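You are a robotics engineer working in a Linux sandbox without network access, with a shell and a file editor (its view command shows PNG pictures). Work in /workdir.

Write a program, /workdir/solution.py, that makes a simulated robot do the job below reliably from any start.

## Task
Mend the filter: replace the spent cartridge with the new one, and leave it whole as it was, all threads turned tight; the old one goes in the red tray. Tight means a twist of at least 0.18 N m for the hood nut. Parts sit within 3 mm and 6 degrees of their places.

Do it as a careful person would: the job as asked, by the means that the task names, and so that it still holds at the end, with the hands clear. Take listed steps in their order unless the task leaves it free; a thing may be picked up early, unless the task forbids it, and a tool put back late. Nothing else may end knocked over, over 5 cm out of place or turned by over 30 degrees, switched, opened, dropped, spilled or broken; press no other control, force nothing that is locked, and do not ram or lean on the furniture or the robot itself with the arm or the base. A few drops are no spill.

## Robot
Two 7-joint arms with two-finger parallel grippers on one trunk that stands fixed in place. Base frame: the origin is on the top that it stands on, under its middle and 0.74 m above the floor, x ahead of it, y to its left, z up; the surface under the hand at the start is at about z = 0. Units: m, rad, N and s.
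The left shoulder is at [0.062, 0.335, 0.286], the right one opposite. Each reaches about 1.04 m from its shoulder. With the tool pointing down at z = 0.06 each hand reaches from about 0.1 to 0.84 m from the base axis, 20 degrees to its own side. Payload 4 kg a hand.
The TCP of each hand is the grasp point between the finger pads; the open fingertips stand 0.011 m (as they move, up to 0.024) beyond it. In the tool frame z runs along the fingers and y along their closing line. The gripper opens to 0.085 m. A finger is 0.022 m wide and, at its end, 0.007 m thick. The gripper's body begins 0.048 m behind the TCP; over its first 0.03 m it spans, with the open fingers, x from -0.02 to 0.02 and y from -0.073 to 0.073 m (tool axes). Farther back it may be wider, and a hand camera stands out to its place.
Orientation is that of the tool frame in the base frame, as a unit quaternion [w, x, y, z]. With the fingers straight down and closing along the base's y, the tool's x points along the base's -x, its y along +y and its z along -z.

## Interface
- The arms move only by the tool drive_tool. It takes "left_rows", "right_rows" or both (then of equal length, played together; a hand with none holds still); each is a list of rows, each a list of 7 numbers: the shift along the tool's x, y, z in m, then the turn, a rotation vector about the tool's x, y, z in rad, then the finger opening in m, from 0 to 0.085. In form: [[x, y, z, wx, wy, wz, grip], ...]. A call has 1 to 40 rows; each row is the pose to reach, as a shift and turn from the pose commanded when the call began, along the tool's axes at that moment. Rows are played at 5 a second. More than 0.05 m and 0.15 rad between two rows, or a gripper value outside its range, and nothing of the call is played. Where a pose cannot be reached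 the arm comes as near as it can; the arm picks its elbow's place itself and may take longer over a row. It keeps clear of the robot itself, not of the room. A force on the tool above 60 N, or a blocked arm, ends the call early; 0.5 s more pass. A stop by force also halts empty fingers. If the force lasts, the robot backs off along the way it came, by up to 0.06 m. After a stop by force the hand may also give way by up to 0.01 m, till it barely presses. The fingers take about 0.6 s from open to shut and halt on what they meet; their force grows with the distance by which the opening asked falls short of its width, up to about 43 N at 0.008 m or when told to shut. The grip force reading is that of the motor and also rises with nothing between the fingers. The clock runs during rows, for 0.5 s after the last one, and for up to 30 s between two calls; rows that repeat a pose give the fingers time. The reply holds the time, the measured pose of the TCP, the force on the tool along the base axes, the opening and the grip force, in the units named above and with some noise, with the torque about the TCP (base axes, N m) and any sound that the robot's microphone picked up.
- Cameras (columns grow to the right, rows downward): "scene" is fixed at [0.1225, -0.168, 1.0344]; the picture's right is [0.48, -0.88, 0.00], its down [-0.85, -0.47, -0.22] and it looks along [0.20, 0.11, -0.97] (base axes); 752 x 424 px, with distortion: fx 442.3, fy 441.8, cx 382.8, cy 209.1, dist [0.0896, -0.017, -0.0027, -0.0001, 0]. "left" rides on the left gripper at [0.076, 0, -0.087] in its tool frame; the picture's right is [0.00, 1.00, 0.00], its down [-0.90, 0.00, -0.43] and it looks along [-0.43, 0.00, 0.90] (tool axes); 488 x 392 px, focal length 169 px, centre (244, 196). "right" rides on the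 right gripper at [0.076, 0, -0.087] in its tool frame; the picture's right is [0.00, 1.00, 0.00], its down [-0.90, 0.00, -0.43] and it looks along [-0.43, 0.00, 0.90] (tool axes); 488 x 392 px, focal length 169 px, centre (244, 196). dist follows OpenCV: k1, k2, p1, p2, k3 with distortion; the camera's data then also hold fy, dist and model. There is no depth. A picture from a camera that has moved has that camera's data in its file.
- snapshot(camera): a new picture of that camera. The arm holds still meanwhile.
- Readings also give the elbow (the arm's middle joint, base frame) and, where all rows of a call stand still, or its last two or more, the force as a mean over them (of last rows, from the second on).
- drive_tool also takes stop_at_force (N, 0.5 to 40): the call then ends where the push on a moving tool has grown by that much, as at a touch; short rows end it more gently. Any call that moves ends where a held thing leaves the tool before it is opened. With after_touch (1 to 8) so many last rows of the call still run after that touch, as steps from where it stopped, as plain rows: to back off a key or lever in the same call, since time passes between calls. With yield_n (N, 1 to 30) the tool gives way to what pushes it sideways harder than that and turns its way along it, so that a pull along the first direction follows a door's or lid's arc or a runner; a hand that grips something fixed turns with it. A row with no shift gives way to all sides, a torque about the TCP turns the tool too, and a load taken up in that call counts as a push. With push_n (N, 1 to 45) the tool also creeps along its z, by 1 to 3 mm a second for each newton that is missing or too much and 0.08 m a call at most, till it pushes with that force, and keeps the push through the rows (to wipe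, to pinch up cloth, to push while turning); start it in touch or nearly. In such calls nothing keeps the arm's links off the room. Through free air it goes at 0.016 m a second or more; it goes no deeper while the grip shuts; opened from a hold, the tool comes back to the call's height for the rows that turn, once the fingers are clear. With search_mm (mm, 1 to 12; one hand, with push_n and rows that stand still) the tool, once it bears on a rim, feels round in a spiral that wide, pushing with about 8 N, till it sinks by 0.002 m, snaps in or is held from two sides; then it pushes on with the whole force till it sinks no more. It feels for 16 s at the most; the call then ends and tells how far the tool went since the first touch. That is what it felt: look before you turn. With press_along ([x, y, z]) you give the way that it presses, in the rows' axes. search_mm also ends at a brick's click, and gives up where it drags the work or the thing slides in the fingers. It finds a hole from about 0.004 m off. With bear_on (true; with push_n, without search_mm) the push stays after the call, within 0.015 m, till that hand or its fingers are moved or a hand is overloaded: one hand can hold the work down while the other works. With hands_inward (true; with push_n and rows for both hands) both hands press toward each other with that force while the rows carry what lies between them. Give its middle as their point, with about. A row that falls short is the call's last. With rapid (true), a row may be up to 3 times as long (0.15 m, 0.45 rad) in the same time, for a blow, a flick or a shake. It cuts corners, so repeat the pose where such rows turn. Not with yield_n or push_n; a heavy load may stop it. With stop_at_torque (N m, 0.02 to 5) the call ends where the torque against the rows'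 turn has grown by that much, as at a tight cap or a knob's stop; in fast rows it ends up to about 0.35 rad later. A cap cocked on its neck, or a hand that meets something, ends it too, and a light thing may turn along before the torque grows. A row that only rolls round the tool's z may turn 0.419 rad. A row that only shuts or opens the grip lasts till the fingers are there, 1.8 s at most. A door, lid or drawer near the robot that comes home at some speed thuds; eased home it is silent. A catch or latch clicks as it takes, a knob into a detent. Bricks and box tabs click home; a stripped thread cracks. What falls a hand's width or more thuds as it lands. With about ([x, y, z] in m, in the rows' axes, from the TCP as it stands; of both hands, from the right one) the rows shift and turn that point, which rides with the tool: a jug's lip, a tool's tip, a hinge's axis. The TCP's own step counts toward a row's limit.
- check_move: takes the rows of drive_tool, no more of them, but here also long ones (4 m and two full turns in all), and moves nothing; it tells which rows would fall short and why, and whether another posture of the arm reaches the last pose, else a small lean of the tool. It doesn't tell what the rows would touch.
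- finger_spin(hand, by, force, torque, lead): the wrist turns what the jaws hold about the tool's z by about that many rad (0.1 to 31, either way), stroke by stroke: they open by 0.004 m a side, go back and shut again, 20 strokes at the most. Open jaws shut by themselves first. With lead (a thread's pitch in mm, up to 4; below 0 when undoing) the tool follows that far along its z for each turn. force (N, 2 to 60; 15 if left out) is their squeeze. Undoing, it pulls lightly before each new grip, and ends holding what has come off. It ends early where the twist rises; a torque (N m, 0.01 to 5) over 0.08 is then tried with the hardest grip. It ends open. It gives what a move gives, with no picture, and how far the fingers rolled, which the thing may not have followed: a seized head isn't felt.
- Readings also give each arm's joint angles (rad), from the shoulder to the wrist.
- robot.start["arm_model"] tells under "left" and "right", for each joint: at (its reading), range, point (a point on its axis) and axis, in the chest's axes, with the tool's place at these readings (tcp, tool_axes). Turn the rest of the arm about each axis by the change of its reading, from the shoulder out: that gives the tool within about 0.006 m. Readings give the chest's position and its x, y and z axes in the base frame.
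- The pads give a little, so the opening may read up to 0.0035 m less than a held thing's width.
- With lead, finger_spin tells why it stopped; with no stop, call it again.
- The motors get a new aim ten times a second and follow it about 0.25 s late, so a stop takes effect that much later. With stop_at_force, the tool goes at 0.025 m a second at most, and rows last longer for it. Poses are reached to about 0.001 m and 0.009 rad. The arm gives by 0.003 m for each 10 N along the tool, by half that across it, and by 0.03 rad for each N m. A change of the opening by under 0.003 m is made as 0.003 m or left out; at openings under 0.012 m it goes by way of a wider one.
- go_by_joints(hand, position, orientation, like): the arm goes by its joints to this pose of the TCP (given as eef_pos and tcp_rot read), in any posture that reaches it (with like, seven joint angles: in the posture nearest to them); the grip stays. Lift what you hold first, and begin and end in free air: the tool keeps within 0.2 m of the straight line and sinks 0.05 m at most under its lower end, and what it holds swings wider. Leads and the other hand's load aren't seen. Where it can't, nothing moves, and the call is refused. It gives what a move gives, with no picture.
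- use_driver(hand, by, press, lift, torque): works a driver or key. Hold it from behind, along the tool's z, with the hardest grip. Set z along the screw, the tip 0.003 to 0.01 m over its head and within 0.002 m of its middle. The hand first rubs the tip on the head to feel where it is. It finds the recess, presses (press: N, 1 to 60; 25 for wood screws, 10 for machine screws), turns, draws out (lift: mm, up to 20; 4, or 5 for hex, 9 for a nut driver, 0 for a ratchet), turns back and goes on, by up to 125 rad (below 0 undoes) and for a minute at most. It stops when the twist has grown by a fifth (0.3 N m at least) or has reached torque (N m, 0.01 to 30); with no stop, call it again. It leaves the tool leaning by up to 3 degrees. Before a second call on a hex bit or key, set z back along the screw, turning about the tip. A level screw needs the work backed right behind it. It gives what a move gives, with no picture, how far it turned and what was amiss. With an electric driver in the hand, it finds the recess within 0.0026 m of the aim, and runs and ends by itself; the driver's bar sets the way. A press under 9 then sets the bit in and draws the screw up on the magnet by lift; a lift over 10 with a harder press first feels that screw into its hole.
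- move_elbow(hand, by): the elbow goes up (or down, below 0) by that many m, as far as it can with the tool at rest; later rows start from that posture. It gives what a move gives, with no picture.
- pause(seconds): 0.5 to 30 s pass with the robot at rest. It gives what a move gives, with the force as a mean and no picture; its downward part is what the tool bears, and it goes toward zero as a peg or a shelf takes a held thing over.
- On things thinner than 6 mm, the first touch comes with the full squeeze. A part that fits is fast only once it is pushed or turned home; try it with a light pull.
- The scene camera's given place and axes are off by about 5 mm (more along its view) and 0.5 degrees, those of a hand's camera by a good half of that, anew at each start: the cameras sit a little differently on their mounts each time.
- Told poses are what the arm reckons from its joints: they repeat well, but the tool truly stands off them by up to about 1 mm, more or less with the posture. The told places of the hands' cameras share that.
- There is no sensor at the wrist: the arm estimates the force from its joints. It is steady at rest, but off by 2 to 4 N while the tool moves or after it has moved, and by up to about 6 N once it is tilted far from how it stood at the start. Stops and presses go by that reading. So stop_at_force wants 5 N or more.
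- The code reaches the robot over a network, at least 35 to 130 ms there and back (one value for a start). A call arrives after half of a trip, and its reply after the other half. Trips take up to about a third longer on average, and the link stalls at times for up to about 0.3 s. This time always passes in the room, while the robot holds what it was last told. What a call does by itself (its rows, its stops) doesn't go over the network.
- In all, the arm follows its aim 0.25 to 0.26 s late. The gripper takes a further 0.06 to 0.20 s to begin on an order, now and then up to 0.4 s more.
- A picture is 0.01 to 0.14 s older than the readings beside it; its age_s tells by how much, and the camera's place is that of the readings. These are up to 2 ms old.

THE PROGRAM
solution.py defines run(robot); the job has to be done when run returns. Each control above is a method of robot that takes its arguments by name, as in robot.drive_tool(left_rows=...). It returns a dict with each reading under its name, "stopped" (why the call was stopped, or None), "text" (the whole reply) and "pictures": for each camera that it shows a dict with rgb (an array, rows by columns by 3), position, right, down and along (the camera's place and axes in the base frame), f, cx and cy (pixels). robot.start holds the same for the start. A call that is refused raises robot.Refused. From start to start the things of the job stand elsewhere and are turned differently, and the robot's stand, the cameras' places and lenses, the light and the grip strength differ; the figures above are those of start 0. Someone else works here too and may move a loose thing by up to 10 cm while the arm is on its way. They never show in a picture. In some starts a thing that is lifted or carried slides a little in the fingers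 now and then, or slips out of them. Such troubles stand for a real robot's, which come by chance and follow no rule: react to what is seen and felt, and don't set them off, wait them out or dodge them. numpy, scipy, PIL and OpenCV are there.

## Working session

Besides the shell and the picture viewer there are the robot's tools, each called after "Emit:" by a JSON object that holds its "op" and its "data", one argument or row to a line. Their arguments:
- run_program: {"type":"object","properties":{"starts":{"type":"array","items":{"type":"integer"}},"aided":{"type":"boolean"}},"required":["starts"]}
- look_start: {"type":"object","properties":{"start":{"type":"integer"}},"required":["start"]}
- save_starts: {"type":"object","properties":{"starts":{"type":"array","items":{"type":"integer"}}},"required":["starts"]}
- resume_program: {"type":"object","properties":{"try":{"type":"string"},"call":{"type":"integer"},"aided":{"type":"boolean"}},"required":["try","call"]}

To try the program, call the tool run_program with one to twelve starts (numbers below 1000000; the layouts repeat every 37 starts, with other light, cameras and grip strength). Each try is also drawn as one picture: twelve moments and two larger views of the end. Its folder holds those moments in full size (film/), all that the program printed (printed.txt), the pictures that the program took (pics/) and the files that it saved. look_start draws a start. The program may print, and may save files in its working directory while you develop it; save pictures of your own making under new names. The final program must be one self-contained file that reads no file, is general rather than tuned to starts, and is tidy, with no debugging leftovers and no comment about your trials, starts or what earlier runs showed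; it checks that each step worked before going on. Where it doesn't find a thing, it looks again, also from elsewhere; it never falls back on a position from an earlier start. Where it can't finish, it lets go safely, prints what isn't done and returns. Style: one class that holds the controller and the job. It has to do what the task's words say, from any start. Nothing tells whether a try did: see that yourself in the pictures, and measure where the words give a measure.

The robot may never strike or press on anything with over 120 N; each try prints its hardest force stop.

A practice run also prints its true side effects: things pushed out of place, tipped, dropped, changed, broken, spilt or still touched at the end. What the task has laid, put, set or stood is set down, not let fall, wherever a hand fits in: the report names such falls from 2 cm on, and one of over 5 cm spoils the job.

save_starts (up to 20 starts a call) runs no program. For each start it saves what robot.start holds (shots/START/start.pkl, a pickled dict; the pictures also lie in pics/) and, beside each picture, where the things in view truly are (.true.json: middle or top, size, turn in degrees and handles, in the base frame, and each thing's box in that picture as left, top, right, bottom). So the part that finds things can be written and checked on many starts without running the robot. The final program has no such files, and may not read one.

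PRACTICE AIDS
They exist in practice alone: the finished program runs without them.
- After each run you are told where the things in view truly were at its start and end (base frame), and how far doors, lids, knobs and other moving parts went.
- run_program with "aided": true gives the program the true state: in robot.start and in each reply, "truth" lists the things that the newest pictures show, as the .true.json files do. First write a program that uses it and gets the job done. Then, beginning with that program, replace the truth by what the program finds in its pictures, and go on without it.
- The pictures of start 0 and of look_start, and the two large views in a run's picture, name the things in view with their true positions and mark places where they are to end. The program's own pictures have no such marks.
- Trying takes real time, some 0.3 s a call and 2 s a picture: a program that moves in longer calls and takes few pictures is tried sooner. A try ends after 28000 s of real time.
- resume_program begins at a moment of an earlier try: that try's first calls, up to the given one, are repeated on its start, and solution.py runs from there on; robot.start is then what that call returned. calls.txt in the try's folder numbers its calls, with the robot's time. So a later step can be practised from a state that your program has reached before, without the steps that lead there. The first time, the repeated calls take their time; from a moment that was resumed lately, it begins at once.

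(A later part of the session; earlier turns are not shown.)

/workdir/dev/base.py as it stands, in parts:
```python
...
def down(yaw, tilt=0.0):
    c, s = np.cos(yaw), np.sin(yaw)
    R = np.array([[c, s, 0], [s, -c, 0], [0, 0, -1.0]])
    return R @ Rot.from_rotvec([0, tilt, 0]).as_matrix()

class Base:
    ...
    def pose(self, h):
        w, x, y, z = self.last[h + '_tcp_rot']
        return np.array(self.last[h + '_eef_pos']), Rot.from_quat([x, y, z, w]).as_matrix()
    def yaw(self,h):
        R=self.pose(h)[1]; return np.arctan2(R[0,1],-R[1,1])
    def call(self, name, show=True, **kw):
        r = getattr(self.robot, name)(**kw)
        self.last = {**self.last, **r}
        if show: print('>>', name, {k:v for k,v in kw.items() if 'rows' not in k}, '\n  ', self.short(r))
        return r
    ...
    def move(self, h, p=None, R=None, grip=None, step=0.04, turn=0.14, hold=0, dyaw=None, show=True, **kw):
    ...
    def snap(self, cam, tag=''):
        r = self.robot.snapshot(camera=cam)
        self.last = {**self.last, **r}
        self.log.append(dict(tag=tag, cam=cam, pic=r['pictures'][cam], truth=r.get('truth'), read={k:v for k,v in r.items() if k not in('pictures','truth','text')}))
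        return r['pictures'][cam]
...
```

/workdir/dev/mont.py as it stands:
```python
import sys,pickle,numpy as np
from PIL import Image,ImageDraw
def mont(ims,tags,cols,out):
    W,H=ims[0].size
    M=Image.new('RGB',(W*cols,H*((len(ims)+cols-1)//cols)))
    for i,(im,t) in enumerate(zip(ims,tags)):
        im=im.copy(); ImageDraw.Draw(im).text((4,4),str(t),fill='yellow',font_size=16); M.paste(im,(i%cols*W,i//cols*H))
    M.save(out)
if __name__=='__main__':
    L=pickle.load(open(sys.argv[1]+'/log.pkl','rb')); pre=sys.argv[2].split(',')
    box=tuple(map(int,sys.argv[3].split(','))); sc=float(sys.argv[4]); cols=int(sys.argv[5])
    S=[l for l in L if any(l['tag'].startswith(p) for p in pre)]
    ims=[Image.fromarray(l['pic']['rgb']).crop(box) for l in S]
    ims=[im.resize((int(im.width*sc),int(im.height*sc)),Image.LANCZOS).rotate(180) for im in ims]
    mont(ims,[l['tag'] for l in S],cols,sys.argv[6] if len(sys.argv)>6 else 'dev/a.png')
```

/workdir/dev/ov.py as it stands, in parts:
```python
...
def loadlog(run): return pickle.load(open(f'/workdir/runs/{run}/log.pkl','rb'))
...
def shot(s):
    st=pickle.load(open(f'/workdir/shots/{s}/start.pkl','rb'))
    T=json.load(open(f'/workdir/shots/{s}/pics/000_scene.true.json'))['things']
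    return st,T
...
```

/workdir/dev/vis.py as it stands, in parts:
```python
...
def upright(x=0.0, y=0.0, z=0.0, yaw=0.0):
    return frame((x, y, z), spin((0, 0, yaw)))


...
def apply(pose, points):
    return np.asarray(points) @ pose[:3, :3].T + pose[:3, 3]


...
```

```bash
cd /workdir && cat solution.py; cat dev/e1.py | head -120; cat dev/t4.py | head -60; cat dev/pp.sh dev/summ.py
```

```text
import numpy as np, cv2, pickle, time
from scipy.spatial.transform import Rotation as Rot

def down(yaw, tilt=0.0):
    c, s = np.cos(yaw), np.sin(yaw)
    R = np.array([[c, s, 0], [s, -c, 0], [0, 0, -1.0]])
    return R @ Rot.from_rotvec([0, tilt, 0]).as_matrix()

class Base:
    def __init__(self, robot):
        self.robot = robot
        self.last = robot.start
        self.grip = {h: min(0.085,robot.start[h+'_width']) for h in ('left','right')}
        self.log = []
    def pose(self, h):
        w, x, y, z = self.last[h + '_tcp_rot']
        return np.array(self.last[h + '_eef_pos']), Rot.from_quat([x, y, z, w]).as_matrix()
    def yaw(self,h):
        R=self.pose(h)[1]; return np.arctan2(R[0,1],-R[1,1])
    def call(self, name, show=True, **kw):
        r = getattr(self.robot, name)(**kw)
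        self.last = {**self.last, **r}
        if show: print('>>', name, {k:v for k,v in kw.items() if 'rows' not in k}, '\n  ', self.short(r))
        return r
    def short(self,r):
        return ' | '.join(l for l in r['text'].split('\n') if not any(k in l for k in ('chest','elbow')) and not l.startswith(self.other))
    other='right'
    def move(self, h, p=None, R=None, grip=None, step=0.04, turn=0.14, hold=0, dyaw=None, show=True, **kw):
        p0, R0 = self.pose(h)
        p = p0 if p is None else np.array(p, float)
        R = R0 if R is None else R
        if grip is not None: self.grip[h] = grip
        d = R0.T @ (p - p0)
        w = Rot.from_matrix(R0.T @ R).as_rotvec()
        n = max(1, int(np.ceil(max(np.linalg.norm(d) / step, np.linalg.norm(w) / turn))))
        rows = [[*(d * k / n), *(w * k / n), self.grip[h]] for k in range(1, n + 1)]
        rows += [rows[-1]] * hold
        rows=[[float(v) for v in r] for r in rows]
        assert len(rows)<=40
        return self.call('drive_tool', show=show, **{h + '_rows': rows}, **kw)
    def snap(self, cam, tag=''):
        r = self.robot.snapshot(camera=cam)
        self.last = {**self.last, **r}
        self.log.append(dict(tag=tag, cam=cam, pic=r['pictures'][cam], truth=r.get('truth'), read={k:v for k,v in r.items() if k not in('pictures','truth','text')}))
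        return r['pictures'][cam]
    def save(self):
        pickle.dump(self.log, open('log.pkl','wb'))
    def truth(self, name):
        T=self.last['truth']
        if isinstance(T,dict): T=T['things']
        return [t for t in T if t['name']==name]
def run(robot):
    b=Base(robot)
    h='left'
    def T(tag):
        b.snap(h,tag)
        print(tag,b.last['time'],[(t['centre'],t['yaw'],t['tilt']) for t in b.last['truth'] if t['name'] in ('filter tub','hood nut') and t['centre'][2]>0.03][:3],b.last['left_joint angles'])
    f=b.truth('filter tub')[0]
    fc=np.array(f['centre']); fy=np.radians(f['yaw'])
    ex=np.array([np.cos(fy),np.sin(fy),0])
    r=b.move('right',[0.35,-0.55,0.38],show=False)
    n=fc+0.058*ex
    b.move(h,[n[0]-0.05,n[1],0.3],show=False)
    def roll(S,w,g,dz=0):
        N=int(np.ceil(abs(S)/w))
        b.call('drive_tool',left_rows=[[0,0,0,0,0,0,g]]+[[0,0,dz*i/N,0,0,S*i/N,g] for i in range(1,N+1)],show=False)
    b.move(h,[n[0],n[1],0.2],show=False)
    roll(-b.last['left_joint angles'][6]*1.15,0.3,0.045)
    b.move(h,[n[0],n[1],0.14],grip=0.045,show=False)
    b.move(h,[n[0],n[1],0.103],down(b.yaw(h)),step=0.01,grip=0.038,show=False); T('at')
    at=0
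    for name,S,w in (('A',-3.14,0.3),('B',-5.2,0.2),('C',4.2,0.2),('D',-3.14,0.2)):
        roll(-S/2-at,0.2,0.038); at=-S/2
        for k in range(3):
            roll(S,w,0.021,S/6283)
            j=b.last['left_joint angles']
            roll(-S,w,0.038)
            T(f'{name}{k}')
        print(j)
    b.save()
def run(robot):
    b=Base(robot)
    h='left'
    def T(tag):
        b.snap(h,tag)
        print(tag,b.last['time'],[(t['centre'],t['yaw'],t['tilt']) for t in b.last['truth'] if t['name'] in ('filter tub','hood nut') and t['centre'][2]>0.03][:3],b.last['left_joint angles'])
    f=b.truth('filter tub')[0]
    fc=np.array(f['centre']); fy=np.radians(f['yaw'])
    ex=np.array([np.cos(fy),np.sin(fy),0])
    r=b.move('right',[0.35,-0.55,0.38],show=False)
    n=fc+0.058*ex
    b.move(h,[n[0]-0.05,n[1],0.3],show=False)
    def roll(S,w,g,dz=0):
        N=int(np.ceil(abs(S)/w))
        b.call('drive_tool',left_rows=[[0,0,0,0,0,0,g]]+[[0,0,dz*i/N,0,0,S*i/N,g] for i in range(1,N+1)],show=False)
    b.move(h,[n[0],n[1],0.2],show=False)
    roll(-b.last['left_joint angles'][6]*1.15,0.3,0.045)
    b.move(h,[n[0],n[1],0.14],grip=0.045,show=False)
    b.move(h,[n[0],n[1],0.103],down(b.yaw(h)),step=0.01,grip=0.038,show=False); T('at')
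    at=0
    for name,S,w in (('A',-3.14,0.3),('B',-5.2,0.2),('C',4.2,0.2),('D',-3.14,0.2)):
        roll(-S/2-at,0.2,0.038); at=-S/2
        for k in range(3):
            roll(S,w,0.021,S/6283)
            j=b.last['left_joint angles']
            roll(-S,w,0.038)
            T(f'{name}{k}')
        print(j)
    b.save()
from ov import *
from dims import *
from scipy.optimize import least_squares
import sys,json,os
if os.path.exists('D.json'): D.update(json.load(open('D.json')))
B=dict(tub=tub,hood=hood,nut=nut,new=cart,old=lambda d:cart(d,TAN))
NM=dict(tub='filter tub',hood='fan hood',nut='hood nut',new='new cartridge',old='spent cartridge')
sets=[('004_start0',('filt','cart'),('tub','hood','nut','new')),('008_start0',('empty',),('tub','nut','hood','new')),('008_start0',('open','parked'),('tub','old','hood','nut','new')),('007_start0',('nonuts',),('tub','hood','nut','new'))]
G=[]
for run,pre,names in sets:
    L=[l for l in loadlog(run) if l['tag'].startswith(pre)]
    things=[Record(name=n,pose=posed(t)) for n in names for t in tr(L[len(L)//2],NM[n])]
    for t in things: t.true=t.pose.copy()
    G.append(([make_view(l['pic'],camtool(l['pic']),.085) for l in L],things,[l['tag'] for l in L]))
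keys=[k for k in D if k not in('hole',)]
mount=np.zeros(6)
allv=[v for g in G for v in g[0]]; allt=[t for g in G for t in g[1]]
voff=np.zeros((len(allv),3)); toff=np.zeros((len(allt),3)); fs=0
for it,reach in enumerate((4,3,2,1.5,1.5,1.5)):
    M={n:model(B[n](D)) for n in B}
    for t in allt: t.model=M[t.name]
    C=[]
    for views,things,_ in G:
        for v in views:
            for t in things:
                if np.linalg.norm(t.pose[:2,3]-v.hand[0].pose[:2,3])>.13: continue
                e=outline(v,things,t)
                if len(e.idx)<10: continue
                gap,cl=match(v,e,reach); k=cl>.1
                C.append(([i for i,x in enumerate(allv) if x is v][0],[i for i,x in enumerate(allt) if x is t][0],e.idx[k],e.uv[k]+gap[k,None]*e.n[k],e.n[k],np.sqrt(cl*e.w)[k]))
    cache={}
    def setp(x):
        d=dict(D); d.update(zip(keys,x[:len(keys)])); x=x[len(keys):]
        kk=tuple(d.values())
        if kk not in cache: cache[kk]={n:model(B[n](d),M[n].counts).points for n in B}
        mt,x=x[:7],x[7:]; vo=x[:3*len(allv)].reshape(-1,3); to=x[3*len(allv):].reshape(-1,3)
        for v,o in zip(allv,vo): v.pose=frame(o*MM)@v.told@twist(mt[:6]*MM); v.f=np.ones(2)*169.2*(1+mt[6]*MM)
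        for t,o in zip(allt,to): t.pose=t.true@upright(o[0]*MM,o[1]*MM,0,o[2]*.01)
        return d,cache[kk],mt,vo,to
    def res(x):
        d,P,mt,vo,to=setp(x)
        r=[((project(allv[i],apply(allt[j].pose,P[allt[j].name][idx]))-uv)*n).sum(1)*w for i,j,idx,uv,n,w in C]
        r=np.concatenate(r); s=reach*.25
        r=np.sign(r)*s*np.sqrt(np.log1p((r/s)**2))
        return np.r_[r,vo.ravel()/.4*1.0,(x[:len(keys)]-D0)*np.array([30 if k in('rim','cz','nt','uz') else .3 for k in keys]),mt[6]*(10 if len(sys.argv)<2 else 0.01),to.ravel()*.02]
    if it==0: D0=np.array([D[k] for k in keys],float); x=np.r_[D0,np.zeros(7),voff.ravel(),toff.ravel()]
    x=least_squares(res,x,diff_step=None,max_nfev=3,x_scale=1).x
    d,P,mt,vo,to=setp(x); D.update(d)
    print(it,len(res(x)),np.sqrt((res(x)**2).mean()).round(3),mt.round(2))
print({k:round(float(v),2) for k,v in D.items()})
print(vo.round(2).T); print([(t.name,o.round(2).tolist()) for t,o in zip(allt,to)])
json.dump({k:float(v) for k,v in D.items()},open('D2.json','w')); np.save('mount.npy',mt[:6]*MM)
ims=[];tags=[]
for views,things,tg in G:
    for v,g in zip(views,tg):
        if g in('filt351','filt306','filt396','empty405','open225','cart380'):
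            ims.append(draw(v,[(outline(v,things,t).uv,'yellow') for t in things],(164,120,324,290),4)); tags.append(g)
mont(ims,tags,3,'a.png')
sed -e 's/left_//g; s/right_//g; s/| \(left\|right\) joints allow a turn about the tool.s z of/allow/; s/ft_force/F/; s/wrist_torque/T/; s/eef_pos/p/; s/tcp_rot/q/; s/grasp_force/gf/; s/joint angles/j/; s/mean force/mF/' "$@" | sed "s,| q: [^|]*,,; s,| j: \[[^]]* \([-0-9.]*\)\],j7 \1,; s,allow.*,," | grep -v "^>> drive_tool {} $"
import json,pickle,glob,numpy as np
for s in range(37):
    th={}
    for c in ['scene','left','right']:
        for t in json.load(open(f'shots/{s}/pics/000_{c}.true.json'))['things']:
            n=t['name']
            if n in th and n!='hood nut': continue
            th.setdefault(n,[])
            if t.get('centre') not in [x.get('centre') for x in th[n]]: th[n].append(t)
    d=pickle.load(open(f'shots/{s}/start.pkl','rb'))
    print(s, 'L',d['left_eef_pos'],'R',d['right_eef_pos'],'chest',d['chest position'], 'cam',d['pictures']['scene']['position'])
    for n in ['filter tub','new cartridge','scrap tray','fume filter leaflet']:
        for t in th.get(n,[]): print('    ',n,t['centre'],t['size'],t['yaw'],t['tilt'])
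    print('    ',[n for n in th if n not in ['filter tub','new cartridge','scrap tray','fume filter leaflet','red tray','fan hood']], len(th.get('hood nut',[])))
```

View /workdir/start0/pics/000_scene.png

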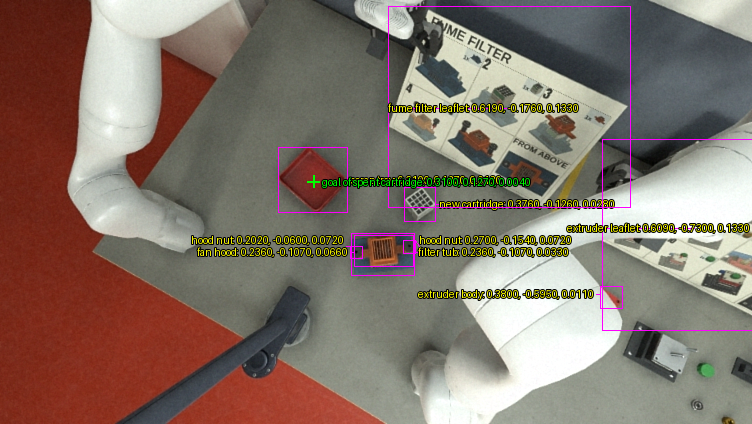

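```bash
cd /workdir && python dev/mont.py runs/009_start0 new,hood,nut 0,0,488,392 0.8 4 dev/a.png && python - <<'E'
import sys; sys.path.insert(0,'dev')
from ov import *
for r in ('007_start0','008_start0','009_start0','010_start0'):
    print(r,[l['tag'] for l in loadlog(r)])
st,T=shot(0)
print(st.keys()); print(st['arm_model']['left'])
E
cat > dev/plan.py <<'E'
from ov import *
from vis import *
S=230;ims=[]
for s in range(37):
    st,T=shot(s)
    th={}
    for c in ('scene','left','right'):
        for t in json.load(open(f'/workdir/shots/{s}/pics/000_{c}.true.json'))['things']: th[(t['name'],tuple(t['centre']) if 'centre' in t else 0)]=t
    im=Image.new('RGB',(300,230),(90,90,90)); d=ImageDraw.Draw(im)
    P=lambda p:(150-p[1]*200,215-p[0]*200)
    for (n,_),t in th.items():
        if 'centre' not in t: continue
        col={'filter tub':'blue','new cartridge':'white','red tray':'red','fume filter leaflet':'yellow'}.get(n,'black')
        if n in('fan hood','hood nut','spent cartridge'): continue
        M=upright(*t['centre'],np.radians(t['yaw'])); a,b=t['size'][0]/2,t['size'][1]/2
        d.polygon([P(apply(M,(x,y,0))) for x,y in((-a,-b),(a,-b),(a,b),(-a,b))],outline=col)
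    for h in('left','right'):
        sh=np.array(st['arm_model'][h]['point'][1])+st['chest position']; x,y=P(sh); d.ellipse([x-14,y-14,x+14,y+14],outline='cyan')
        x,y=P(st[h+'_eef_pos']); d.ellipse([x-4,y-4,x+4,y+4],fill='lime')
    ims.append(im)
mont(ims,list(range(37)),7,'b.png')
E
cd dev && python plan.py
```

```text
007_start0 ['', 'nut0up', 'nut0low', 'nut0open', 'nut0left', 'at', 'undone', 'nut1up', 'nut1low', 'nut1open', 'nut1left', '', 'nonuts270', 'nonuts225', 'nonuts180', 'hoodat', 'hoodgrip', 'hoodup', 'hoodup2']
008_start0 ['', 'parked', 'open180', 'open225', 'open270', 'open360', 'open450', 'oldat', 'oldgrip', 'oldup', 'oldup2', 'oldtray', 'oldleft', 'empty450', 'empty405', 'empty360', 'empty270', 'empty225', 'empty180', 'emptytop']
009_start0 ['', 'newat', 'newgrip', 'newover', 'newover2', 'newin', 'newleft', 'hoodgrip', 'hoodover', 'hoodin', 'hoodleft', 'nutgrip', 'nutover', 'nutin']
010_start0 ['on0', 'on1', 'on2', 'on3', 'on4', 'on5', 'spin']
dict_keys(['stopped', 'text', 'time', 'left_eef_pos', 'left_tcp_rot', 'left_ft_force', 'left_wrist_torque', 'left_width', 'left_grasp_force', 'left_joint angles', 'left_elbow', 'right_eef_pos', 'right_tcp_rot', 'right_ft_force', 'right_wrist_torque', 'right_width', 'right_grasp_force', 'right_joint angles', 'right_elbow', 'chest position', 'chest axes', 'pictures', 'arm_model'])
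{'at': [0.40369, 0.6819, -0.38432, 0.84509, 0.24051, 1.64846, 2.45358], 'range': [[-3.05433, 3.05433], [-2.19911, 2.19911], [-3.05433, 3.05433], [0.03491, 2.53073], [-3.05433, 3.05433], [-2.04204, 2.04204], [-3.05433, 3.05433]], 'point': [[0.06, 0.33, -0.1283], [0.0621, 0.3349, 0.0], [0.1865, 0.2887, 0.1634], [0.3044, 0.232, 0.3282], [0.4608, 0.0952, 0.3461], [0.5422, 0.0279, 0.3544], [0.5423, 0.0278, 0.1869]], 'axis': [[0.0, 0.0, -1.0], [0.3928, 0.9196, 0.0], [0.5796, -0.2475, 0.7764], [0.6319, 0.7382, -0.2363], [0.7696, -0.6337, 0.0783], [0.6356, 0.7721, 0.0012], [0.0013, 0.0004, -1.0]], 'slides': [False, False, False, False, False, False, False], 'tcp': [0.5425, 0.0279, 0.0449], 'tool_axes': [[-1.0, 0.0007, -0.0013], [0.0007, 1.0, 0.0004], [0.0013, 0.0004, -1.0]]}
```

View /workdir/dev/a.png

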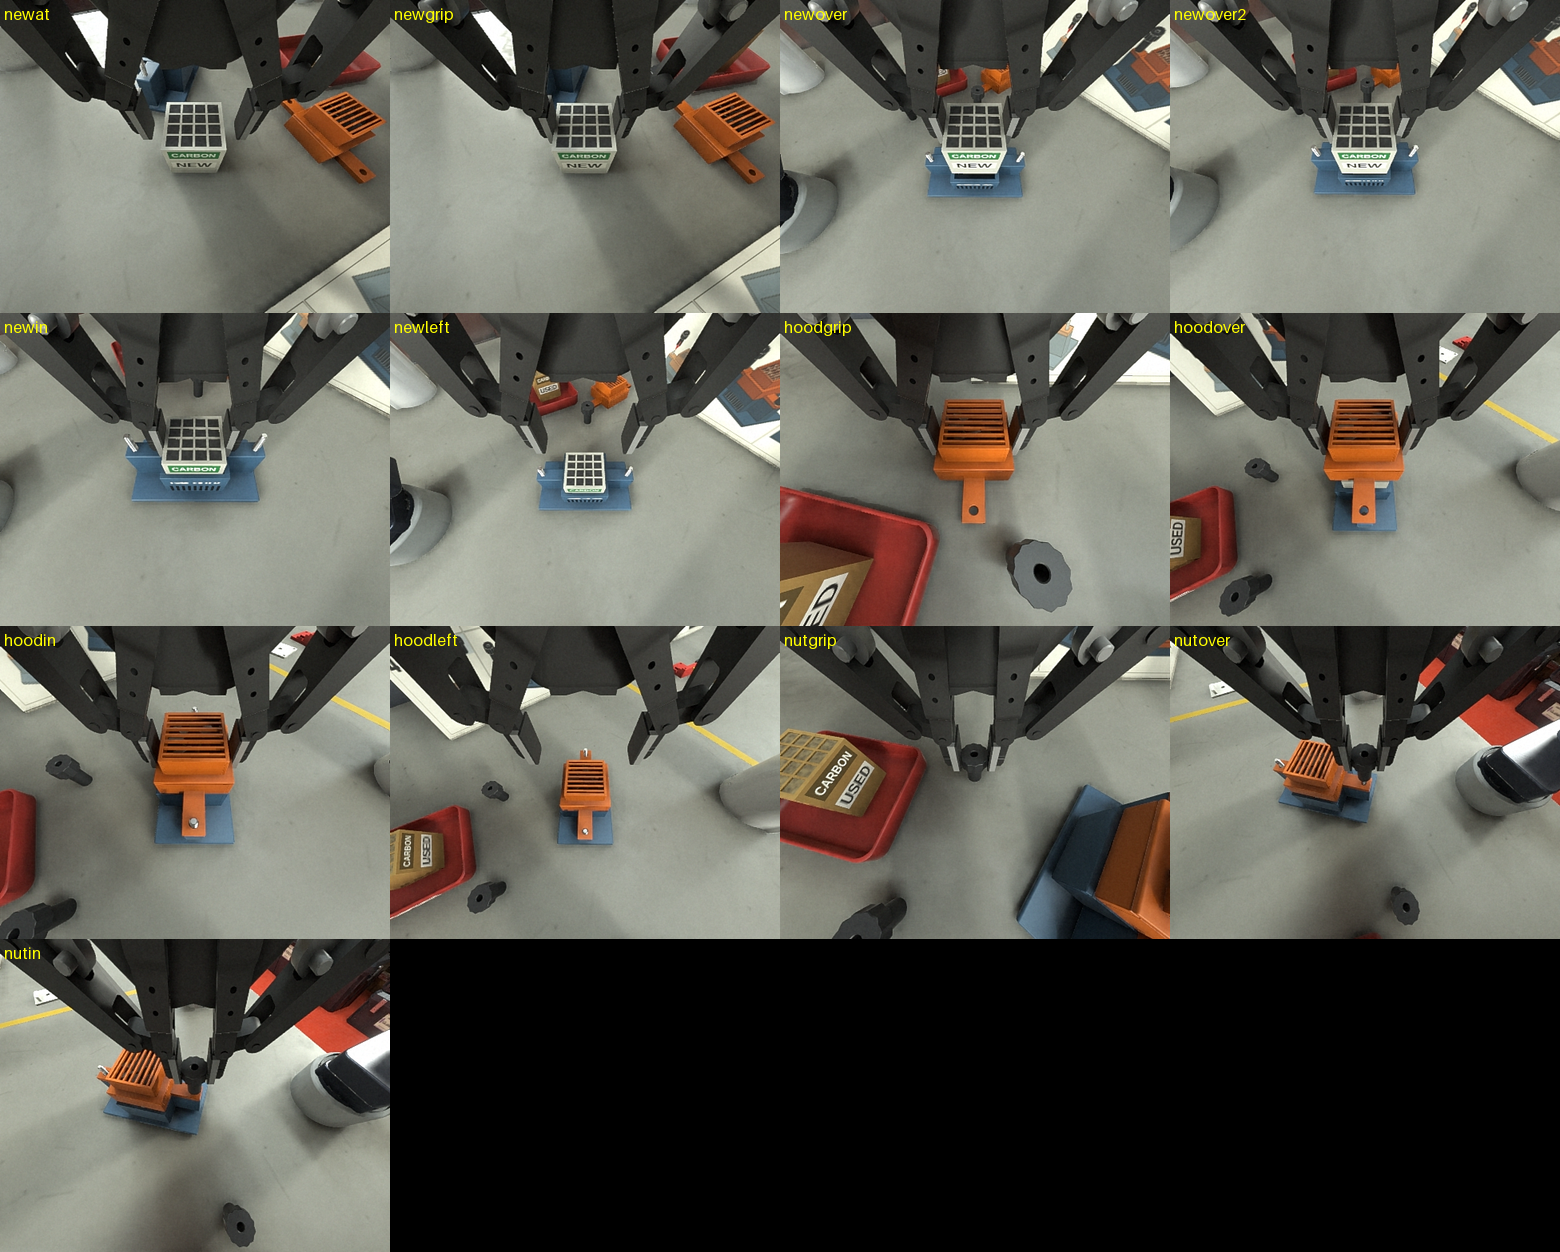

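View /workdir/dev/b.png

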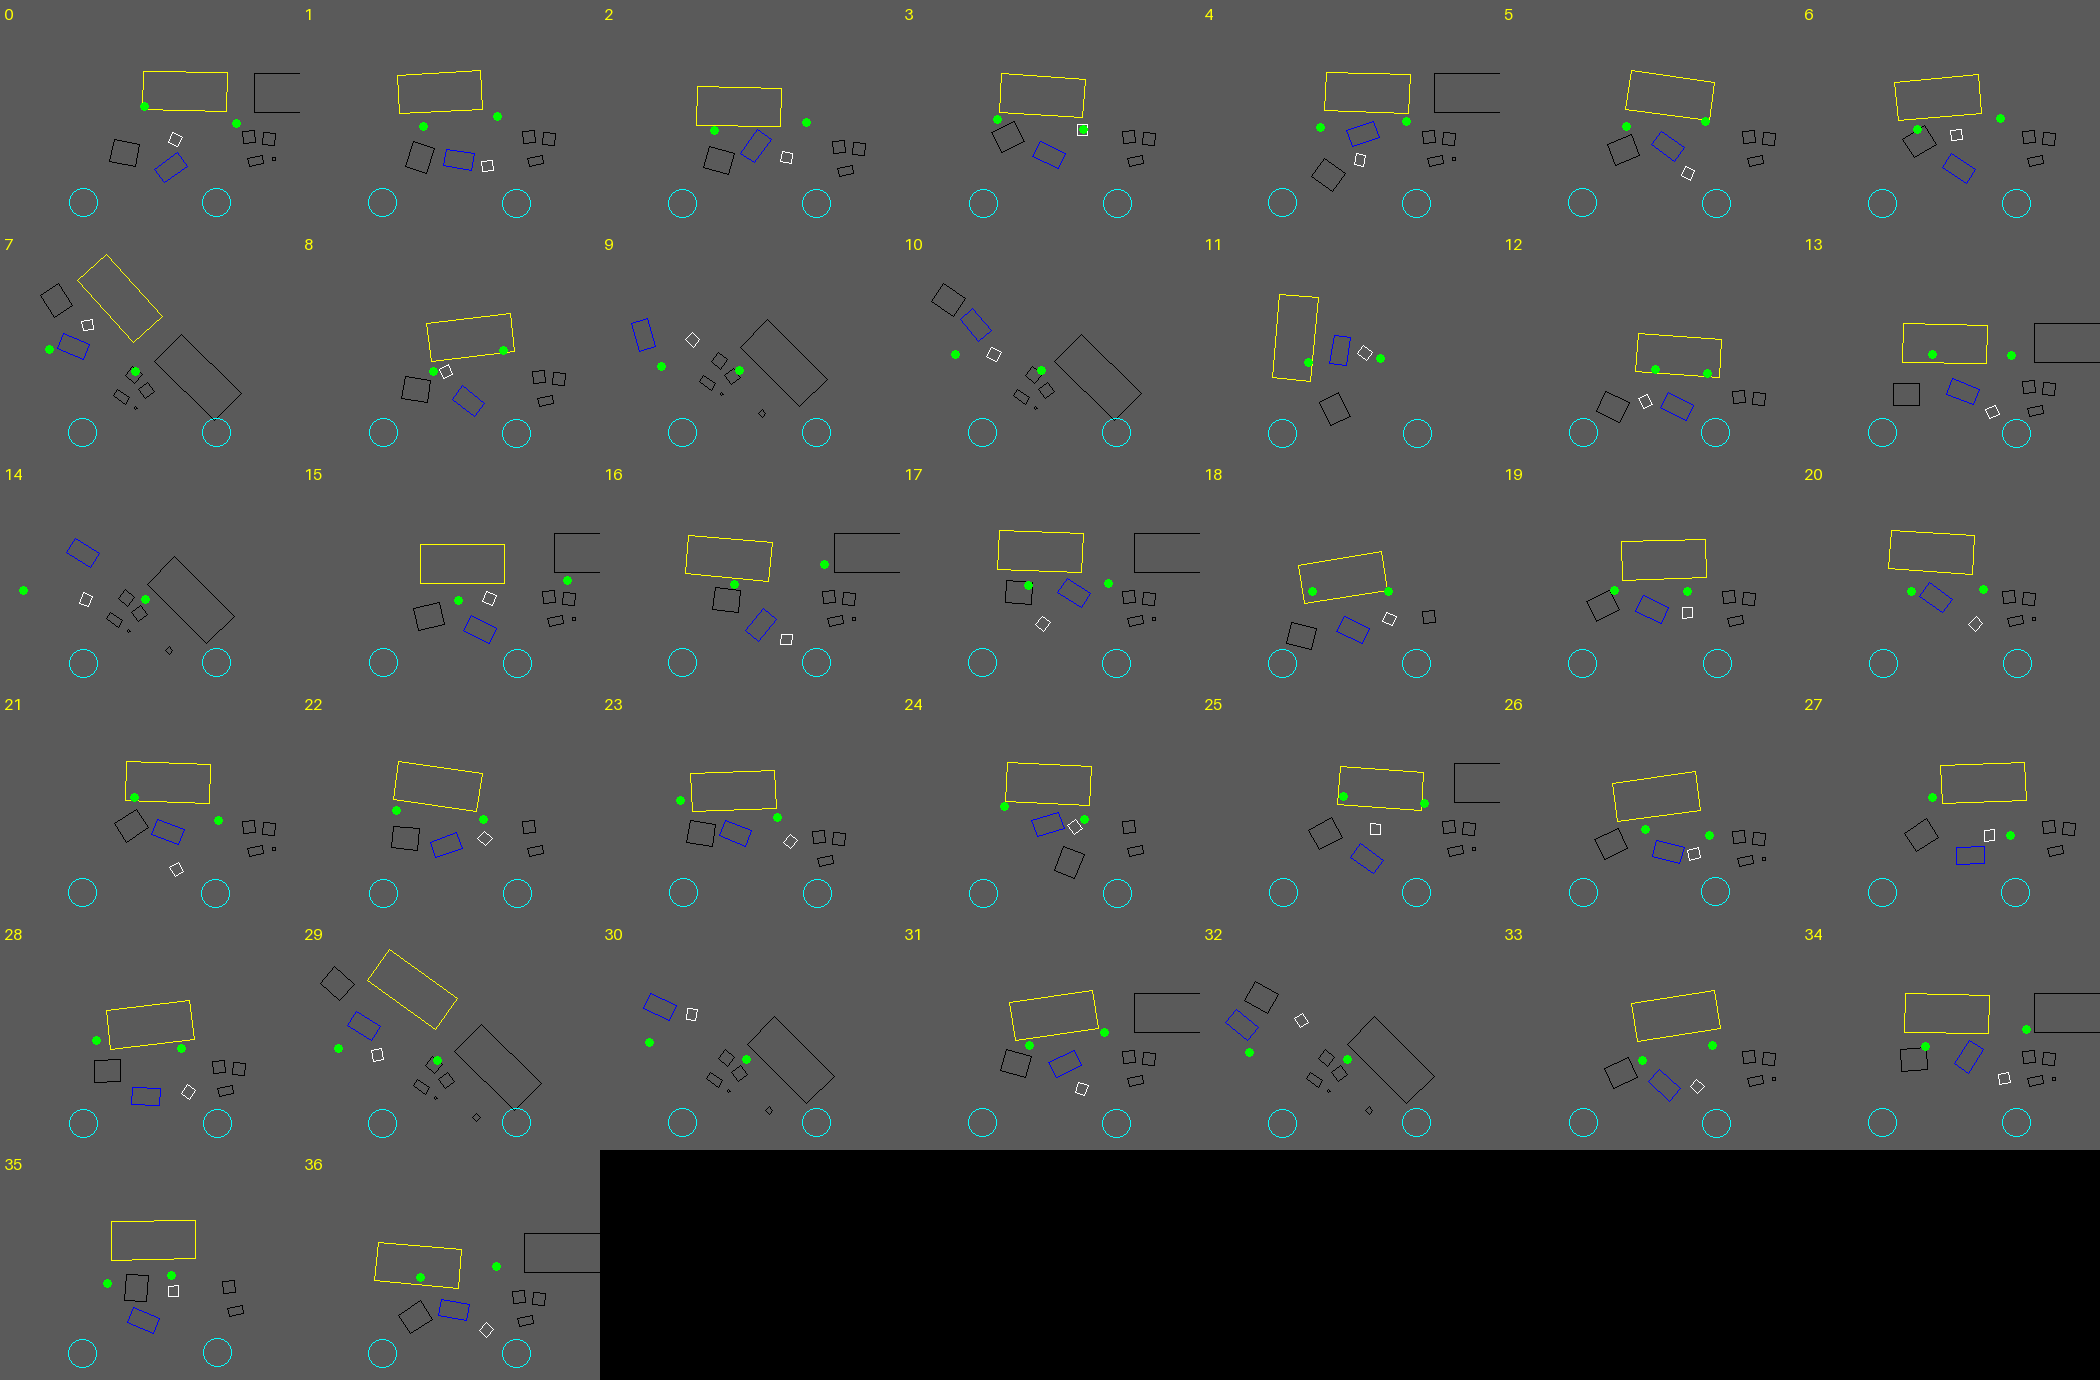

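```bash
cd /workdir && df -h . | tail -1; du -sh runs; ls runs/010_start0 runs/010_start0/pics | head -40; tail -5 runs/009_start0/calls.txt; cat dev/o0.txt dev/o1.txt | sort -n | cut -c1-60; cat runs/013_start4/printed.txt | cut -c1-200 | head -20
cat dev/base.py > solution.py; cat >> solution.py <<'E'
def run(robot):
    b=Base(robot)
    h='left'
    out=open('log.txt','w')
    def P(*a): print(*a); print(*a,file=out,flush=True)
    def T(tag):
        r=b.last
        s='%s t%.1f z%.4f w%.4f F%s T%s j7 %.2f yaw%.1f %s'%(tag,r['time'],r['left_eef_pos'][2],r['left_width'],r['left_ft_force'][2],r['left_wrist_torque'][2],r['left_joint angles'][6],np.degrees(b.yaw(h)),str(r['stopped'])[:25])
        b.snap(h,tag)
        P(s,[(t['centre'][2],t['yaw']) for t in b.last['truth'] if t['name'] in ('filter tub','hood nut') and t['centre'][2]>0.03])
    def roll(S,w,g,dz=0,lead=1,**kw):
        N=int(np.ceil(abs(S)/w))
        r=b.call('drive_tool',left_rows=[[0,0,0,0,0,0,g]]*lead+[[0,0,dz*i/N,0,0,S*i/N,g] for i in range(1,N+1)],show=False,**kw)
        print(r['text'],file=out,flush=True)
        return r['stopped']
    p0,R0=b.pose(h)
    T('begin')
    yaw0=b.yaw(h); az=np.arctan2(p0[1]-0.335,p0[0]-0.062)
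    def swing(): 
        j=b.last['left_joint angles'][6]; return -j+(b.yaw(h)-az+j+np.pi)%(2*np.pi)-np.pi
    def back(z,to=2.356):
        roll(0.001,1,0.038)
        roll(swing()-to,0.2,0.038)
        b.move(h,[p0[0],p0[1],z],down(b.yaw(h)),grip=0.038,show=False)
    z=0.1085
    for k in range(7):
        back(z); roll(4.712,0.2,0.021,0.00075); z-=0.00075
        T('free%d'%k)
    for k in range(4):
        back(z,1.57); roll(0.001,1,0.0)
        s=roll(3.14,0.1,0.0,lead=5,push_n=20,stop_at_torque=0.15); z-=0.0005
        T('push%d'%k)
        if s: break
    for tq in (0.25,0.25,0.35,0.5,0.7):
        back(0.1025,swing()+0.001); T('open'); roll(0.001,1,0.0); T('shut')
        s=roll(0.7,0.02,0.0,lead=5,push_n=20 if tq<0.3 else 35,stop_at_torque=tq)
        T('conf%.2f'%tq)
    back(0.1025,swing()+0.001); T('end')
E
```

```text
/dev/vda        252G  1.8G   80G   3% /
260M	runs
runs/010_start0:
calls.txt
film
film.png
log.pkl
pics
printed.txt
solution.py

runs/010_start0/pics:
254_left.json
254_left.png
257_left.json
257_left.png
261_left.json
261_left.png
264_left.json
264_left.png
267_left.json
267_left.png
271_left.json
271_left.png
274_left.json
274_left.png
277_left.json
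277_left.png
206 362.6 s drive_tool
207 363.4 s drive_tool
208 363.4 s snapshot
209 365.9 s drive_tool
210 365.9 s snapshot
 0 |lea 56/42  2 -1 60/43 13 +1 67/19 11 -6 |tub 88/51  1 +1
 1 |lea 58/38  8 -4 68/42 17 +1 59/36 10 -2 |tub 90/71  4 -1
 2 |lea 54/47  4 +2 55/36 12 +1 57/40 10 -4 |tub 92/69  5 +0
 3 |lea 53/47  7 +1 61/31 21 +3 54/35  2 -6 |tub 89/77 13 +0
 4 |lea 46/43 10 +2 56/50  4 -2 65/37 11 -2 |tub 92/69  3 -0
 5 |lea 44/44 10 -1 62/33 25 +2 58/31  7 -1 |tub 89/56  4 -0
 6 |lea 63/36 20 -1 56/32 13 +6 69/37 11 +3 |tub 90/57  7 -0
 7 |lea 61/59 13 -0 45/ 9 XXXXX 45/ 9 XXXXX |tub 89/50  2 +0
 8 |lea 59/45 21 +1 60/44 16 +3 61/25 14 +4 |tub 91/59  9 -0
 9 |lea 0.62  ?    0.42  ?    0.47  ?    |tub 91/56 14 +1 86
10 |lea 0.61  ?    0.42  ?    0.37  ?    |tub 92/68 17 -1 90
11 |lea 51/57 16 -1 58/27 17 -1 47/10 XXXXX |tub 89/61 11 -0
12 |lea 47/39 11 -1 60/24 16 -2 66/37  8 -1 |tub 92/60  5 +1
13 |lea 52/43 11 -1 58/24 24 +2 51/40 10 -0 |tub 91/63  1 -0
14 |lea 0.61  ?    0.40  ?    0.43  ?    |tub 90/73  9 +1 95
15 |lea 63/54 11 +0 70/46  8 -0 47/ 2 XXXXX |tub 90/59 14 +1
16 |lea 57/47  2 -4 65/39 13 +0 43/30 XXXXX |tub 89/60  3 -0
17 |lea 42/40 22 +2 49/34 14 -1 49/17 XXXXX |tub 90/72  9 +1
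18 |lea 59/38 15 -0 58/29 14 -2 67/29 10 +2 |tub 91/63  9 -0
19 |lea 47/34 17 -4 71/43  9 +3 67/21 15 -5 |tub 90/72  8 -1
20 |lea 56/40 20 +0 58/35 10 -4 56/40 10 -2 |tub 91/60  8 +0
21 |lea 52/32 XXXXX 66/27 14 -1 45/ 6 XXXXX |tub 94/61 11 +0
22 |lea 49/22 18 +4 56/47 16 -1 63/45  3 -3 |tub 90/53  6 -1
23 |lea 48/54  5 -2 66/51 12 +0 47/ 6 XXXXX |tub 89/62  7 -0
24 |lea 52/35 14 -5 46/ 8 XXXXX 52/25  8 -5 |tub 90/72  8 -0
25 |lea 49/40  6 +0 68/26 16 +5 56/56 12 -2 |tub 91/63  5 -0
26 |lea 37/14 XXXXX 51/49  8 -3 60/33  6 -5 |tub 92/63 16 -0
27 |lea 57/41 18 -1 67/23  5 -2 59/40 14 -7 |tub 89/60 12 -0
28 |lea 36/ 7 XXXXX 56/37  5 -2 55/33  2 +3 |tub 91/55  5 -1
29 |lea 68/33  5 -1 46/14 XXXXX 42/15 XXXXX |tub 77/56  6 +1
30 |lea 0.60  ?    0.35  ?    0.41  ?    |tub 89/57  3 +1 92
31 |lea 58/24  5 -8 56/23 12 +4 54/24  8 +6 |tub 90/55  4 -0
32 |lea 0.69  ?    0.39  ?    0.36  ?    |tub 90/48  9 +1 92
33 |lea 42/42 11 +2 46/12 XXXXX 47/24 22 -7 |tub 90/55  9 -0
34 |lea 46/29  9 -6 53/46 12 +1 49/14 XXXXX |tub 87/74  6 -0
35 |lea 44/31 13 +6 61/53 14 -2 61/47  6 -1 |tub 88/55  7 +0
36 |lea 52/38  6 +2 52/34  8 -2 50/18 XXXXX |tub 91/60 11 +0
at 13.0 [([0.405, -0.064, 0.033], -70.0, 0), ([0.385, -0.009, 0.072], -70.0, 0), ([0.425, -0.118, 0.072], -70.0, 0)] [1.236, 0.897, 0.7, 1.306, -0.588, 1.147, 0.349]
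A0 23.2 [([0.405, -0.064, 0.033], -69.0, 0), ([0.384, -0.01, 0.072], -69.0, 0), ([0.426, -0.118, 0.073], 110.0, 0)] [0.501, 0.979, -0.831, 1.267, 0.721, 1.196, 1.042]
A1 30.7 [([0.404, -0.065, 0.033], -69.0, 0), ([0.384, -0.01, 0.072], -69.0, 0), ([0.425, -0.119, 0.073], -70.0, 0)] [0.478, 1.002, -0.892, 1.265, 0.773, 1.22, 1.011]
A2 38.2 [([0.403, -0.065, 0.033], -67.0, 0), ([0.381, -0.011, 0.072], -67.0, 0), ([0.425, -0.118, 0.074], 110.0, 0)] [0.48, 0.998, -0.89, 1.271, 0.777, 1.218, 1.007]
[1.353, 0.99, 0.993, 1.312, -0.826, 1.265, -1.079]
B0 52.7 [([0.402, -0.065, 0.033], -67.0, 0), ([0.38, -0.012, 0.072], -67.0, 0), ([0.425, -0.119, 0.075], 47.0, 0)] [0.422, 1.084, -1.087, 1.262, 0.941, 1.321, 1.955]
B1 65.0 [([0.401, -0.066, 0.033], -66.0, 0), ([0.378, -0.013, 0.072], -66.0, 0), ([0.425, -0.119, 0.076], -14.0, 0)] [0.424, 1.084, -1.089, 1.262, 0.944, 1.321, 1.951]
B2 77.9 [([0.401, -0.065, 0.033], -66.0, 0), ([0.377, -0.013, 0.072], -66.0, 0), ([0.425, -0.118, 0.076], -75.0, 0)] [0.421, 1.087, -1.1, 1.26, 0.951, 1.33, 1.95]
[0.935, 0.813, 0.096, 1.288, -0.08, 1.042, -2.597]
C0 94.6 [([0.401, -0.065, 0.033], -65.0, 0), ([0.377, -0.012, 0.072], -65.0, 0), ([0.425, -0.118, 0.076], 44.0, 0)] [0.857, 0.817, -0.058, 1.288, 0.052, 1.037, -2.192]
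C1 105.4 [([0.401, -0.065, 0.033], -65.0, 0), ([0.377, -0.013, 0.072], -65.0, 0), ([0.425, -0.118, 0.075], 164.0, 0)] [0.853, 0.819, -0.063, 1.286, 0.056, 1.035, -2.19]
C2 115.9 [([0.402, -0.065, 0.033], -66.0, 0), ([0.378, -0.012, 0.072], -66.0, 0), ([0.425, -0.118, 0.074], -77.0, 0)] [0.85, 0.82, -0.066, 1.288, 0.056, 1.035, -2.194]
[0.443, 1.051, -1.007, 1.264, 0.874, 1.278, 1.491]
D0 129.0 [([0.402, -0.065, 0.033], -66.0, 0), ([0.378, -0.012, 0.072], -66.0, 0), ([0.425, -0.118, 0.075], 104.0, 0)] [0.468, 1.014, -0.929, 1.265, 0.806, 1.237, 0.995]
D1 137.4 [([0.402, -0.065, 0.033], -66.0, 0), ([0.378, -0.013, 0.072], -66.0, 0), ([0.425, -0.118, 0.075], -76.0, 0)] [0.466, 1.012, -0.925, 1.271, 0.801, 1.232, 0.995]
D2 146.3 [([0.401, -0.065, 0.033], -66.0, 0), ([0.378, -0.012, 0.072], -66.0, 0), ([0.425, -0.118, 0.076], 104.0, 0)] [0.468, 1.016, -0.932, 1.258, 0.806, 1.248, 1.0]
[0.777, 0.831, -0.208, 1.278, 0.175, 1.051, -1.744]
```

Emit:
{"op": "resume_program", "data": {
  "try": "009_start0",
  "call": 210,
  "aided": true
}}

```text
start 0: the program ran to its end; ended at 546 s after 86 calls; force stops 0; side effects: none; picture: runs/014_start0/film.png
truly, at the start (base frame, m): filter tub middle [0.236, -0.107, 0.033], turned -54.0 degrees; new cartridge middle [0.376, -0.126, 0.028], turned 65.0 degrees; fan hood middle [0.236, -0.107, 0.066], turned -54.0 degrees; hood nut middle [0.202, -0.06, 0.072], turned -54.0 degrees; hood nut middle [0.27, -0.154, 0.072], turned -54.0 degrees; red tray top [0.31, 0.127, 0.004], turned -102.0 degrees; fume filter leaflet middle [0.619, -0.176, 0.133], turned -91.0 degrees; extruder cover middle [0.39, -0.495, 0.007], turned -84.0 degrees; extruder body middle [0.38, -0.595, 0.011], turned -98.0 degrees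; tension lever middle [0.27, -0.529, 0.007], turned -80.0 degrees; scrap tray middle [0.31, 0.127, 0.013], turned -102.0 degrees; extruder leaflet middle [0.609, -0.73, 0.133], turned -90.0 degrees; pivot bush middle [0.28, -0.62, 0.008], turned -90.0 degrees
truly, at the end (base frame, m): filter tub middle [0.232, -0.107, 0.033], turned -41.0 degrees; fan hood middle [0.232, -0.108, 0.066], turned -41.0 degrees; hood nut middle [0.188, -0.069, 0.072], turned 1.0 degrees; hood nut middle [0.211, 0.059, 0.021], turned -159.0 degrees; spent cartridge middle [0.311, 0.13, 0.032], turned -11.0 degrees; red tray top [0.31, 0.127, 0.004], turned -102.0 degrees; scrap tray middle [0.31, 0.127, 0.013], turned -102.0 degrees; extruder body middle [0.38, -0.595, 0.011], turned -98.0 degrees; extruder cover middle [0.39, -0.495, 0.007], turned -84.0 degrees; tension lever middle [0.27, -0.529, 0.007], turned -80.0 degrees; extruder leaflet middle [0.609, -0.73, 0.133], turned -90.0 degrees; fume filter leaflet middle [0.619, -0.176, 0.133], turned -91.0 degrees
begin t365.9 z0.1084 w0.0257 F1.6 T-0.16 j7 -2.26 yaw63.9 None [(0.033, -39.0), (0.078, 8.0)]
free0 t374.7 z0.1081 w0.0257 F0.9 T-0.04 j7 1.57 yaw153.0 None [(0.033, -39.0), (0.078, 97.0)]
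free1 t388.0 z0.1067 w0.0251 F-0.6 T-0.07 j7 1.56 yaw152.6 None [(0.033, -39.0), (0.077, -174.0)]
free2 t401.3 z0.1055 w0.0251 F-0.2 T-0.1 j7 1.57 yaw152.5 None [(0.033, -39.0), (0.076, -85.0)]
free3 t415.0 z0.1059 w0.0251 F2.1 T-0.19 j7 1.57 yaw152.3 None [(0.033, -39.0), (0.075, 4.0)]
free4 t428.6 z0.1038 w0.0248 F0.9 T-0.19 j7 1.57 yaw152.3 None [(0.033, -40.0), (0.075, 92.0)]
free5 t442.1 z0.1040 w0.0243 F0.2 T-0.07 j7 1.55 yaw153.0 None [(0.033, -40.0), (0.074, 177.0)]
free6 t456.0 z0.1024 w0.0240 F1.9 T-0.11 j7 1.55 yaw152.6 None [(0.033, -41.0), (0.073, -93.0)]
push0 t469.3 z0.1019 w0.0240 F1.0 T-0.05 j7 -0.72 yaw-47.5 stopped in row 17 (left h [(0.033, -41.0), (0.073, -159.0)]
open t472.5 z0.1028 w0.0381 F0.3 T-0.03 j7 -0.72 yaw-47.5 None [(0.033, -41.0), (0.073, -159.0)]
shut t473.7 z0.1029 w0.0240 F1.0 T0.01 j7 -0.72 yaw-47.5 None [(0.033, -41.0), (0.073, -159.0)]
conf0.25 t482.3 z0.1025 w0.0240 F17.8 T0.07 j7 -0.16 yaw-87.6 None [(0.033, -41.0), (0.073, 161.0)]
open t485.9 z0.1028 w0.0381 F0.8 T-0.16 j7 -0.16 yaw-87.6 None [(0.033, -41.0), (0.073, 161.0)]
shut t487.4 z0.1028 w0.0240 F1.7 T-0.17 j7 -0.15 yaw-87.6 None [(0.033, -41.0), (0.073, 160.0)]
conf0.25 t498.4 z0.1026 w0.0240 F21.9 T0.05 j7 0.41 yaw-127.5 None [(0.033, -41.0), (0.073, 121.0)]
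open t502.2 z0.1029 w0.0381 F0.5 T-0.09 j7 0.41 yaw-127.5 None [(0.033, -41.0), (0.073, 121.0)]
shut t503.6 z0.1026 w0.0240 F0.7 T-0.08 j7 0.41 yaw-127.5 None [(0.033, -41.0), (0.073, 121.0)]
conf0.35 t513.9 z0.0847 w0.0235 F33.1 T0.01 j7 0.94 yaw-167.3 None [(0.033, -41.0), (0.073, 80.0)]
open t517.9 z0.0904 w0.0383 F1.7 T-0.21 j7 0.99 yaw-167.3 None [(0.033, -41.0), (0.073, 80.0)]
shut t519.5 z0.0913 w0.0240 F2.7 T-0.16 j7 0.99 yaw-167.4 None [(0.033, -42.0), (0.073, 79.0)]
conf0.50 t528.1 z0.0798 w0.0235 F34.8 T-0.03 j7 1.56 yaw152.9 None [(0.033, -42.0), (0.073, 41.0)]
open t532.0 z0.1035 w0.0383 F-0.1 T-0.03 j7 1.57 yaw153.3 None [(0.033, -42.0), (0.073, 41.0)]
shut t533.2 z0.1026 w0.0240 F-0.2 T-0.05 j7 1.57 yaw153.3 None [(0.033, -41.0), (0.073, 41.0)]
conf0.70 t542.2 z0.0759 w0.0235 F33.5 T0.09 j7 2.12 yaw113.5 None [(0.033, -41.0), (0.072, 2.0)]
end t546.2 z0.0959 w0.0381 F0.0 T-0.05 j7 2.18 yaw113.3 None [(0.033, -41.0), (0.072, 1.0)]
```

```bash
cd /workdir && tail -3 runs/014_start0/calls.txt; grep -n "stopped" runs/014_start0/log.txt | head -3; grep -B2 -A12 -m1 "stopped in" runs/014_start0/log.txt | cut -c1-400
cat dev/base.py > solution.py; cat >> solution.py <<'E'
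def run(robot):
    b=Base(robot)
    h='left'
    out=open('log.txt','w')
    def P(*a): print(*a,file=out,flush=True)
    def T(tag):
        r=b.last
        s='%s t%.1f z%.4f w%.4f F%s T%s yaw%.1f %s'%(tag,r['time'],r['left_eef_pos'][2],r['left_width'],r['left_ft_force'][2],r['left_wrist_torque'][2],np.degrees(b.yaw(h)),str(r['stopped'])[:25])
        b.snap(h,tag)
        P(s,[(t['centre'],t['yaw']) for t in b.last['truth'] if t['name'] in ('filter tub','hood nut') and t['centre'][2]>0.03])
        return [t['yaw'] for t in b.last['truth'] if t['name']=='filter tub'][0]
    def roll(S,w,g,dz=0,lead=1,**kw):
        N=int(np.ceil(abs(S)/w))
        r=b.call('drive_tool',left_rows=[[0,0,0,0,0,0,g]]*lead+[[0,0,dz*i/N,0,0,S*i/N,g] for i in range(1,N+1)],show=False,**kw)
        return r['stopped']
    def rest():
        P('   rest',[b.call('pause',seconds=0.5,show=False)['left_wrist_torque'][2] for _ in range(5)],b.last['left_mean force'])
    p0,R0=b.pose(h)
    y0=T('begin')
    def back(a):
        roll(0.001,1,0.038); rest()
        roll(-a,0.2,0.038)
        b.move(h,[p0[0],p0[1],0.1025],down(b.yaw(h)),grip=0.038,show=False)
    back(np.pi)
    for push in (10,15,20,15):
        roll(0.001,1,0.0); rest()
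        for k in range(8):
            roll(0.15,0.05,0.0,lead=3 if k==0 else 0,push_n=push)
            y=T('p%d_%d'%(push,k))
            if abs(y-y0)>3: break
        y0=y
        rest()
        back(np.pi/4)
        T('open')
E
```

```text
294 545.5 s drive_tool
295 546.2 s drive_tool
296 546.3 s snapshot
509:stopped in row 17 (left hand): the torque grew by the amount asked; the commanded pose is now the measured one
510:push0 t469.3 z0.1019 w0.0240 F1.0 T-0.05 j7 -0.72 yaw-47.5 stopped in row 17 (left h [(0.033, -41.0), (0.073, -159.0)]
chest position: [0.0, 0.0, 0.2859]
chest axes: [[1.0, 0.0, 0.0], [0.0, 1.0, 0.0], [0.0, 0.0, 1.0]]
stopped in row 17 (left hand): the torque grew by the amount asked; the commanded pose is now the measured one
push0 t469.3 z0.1019 w0.0240 F1.0 T-0.05 j7 -0.72 yaw-47.5 stopped in row 17 (left h [(0.033, -41.0), (0.073, -159.0)]
time: 470.7
left_eef_pos: [0.1923, -0.0718, 0.1018]
left_tcp_rot: [-0.001, 0.915, -0.403, 0.0]
left_ft_force: [0.2, 0.4, 0.7]
left_wrist_torque: [0.15, -0.03, -0.04]
left_width: 0.0381
left_grasp_force: 0.0
left_joint angles: [0.979, 0.578, -0.393, 1.871, 0.312, 0.754, -0.716]
left_elbow: [0.192, 0.1441, 0.6399]
right_eef_pos: [0.3997, -0.5498, 0.3596]
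right_tcp_rot: [0.0, -0.001, 1.0, 0.0]
```

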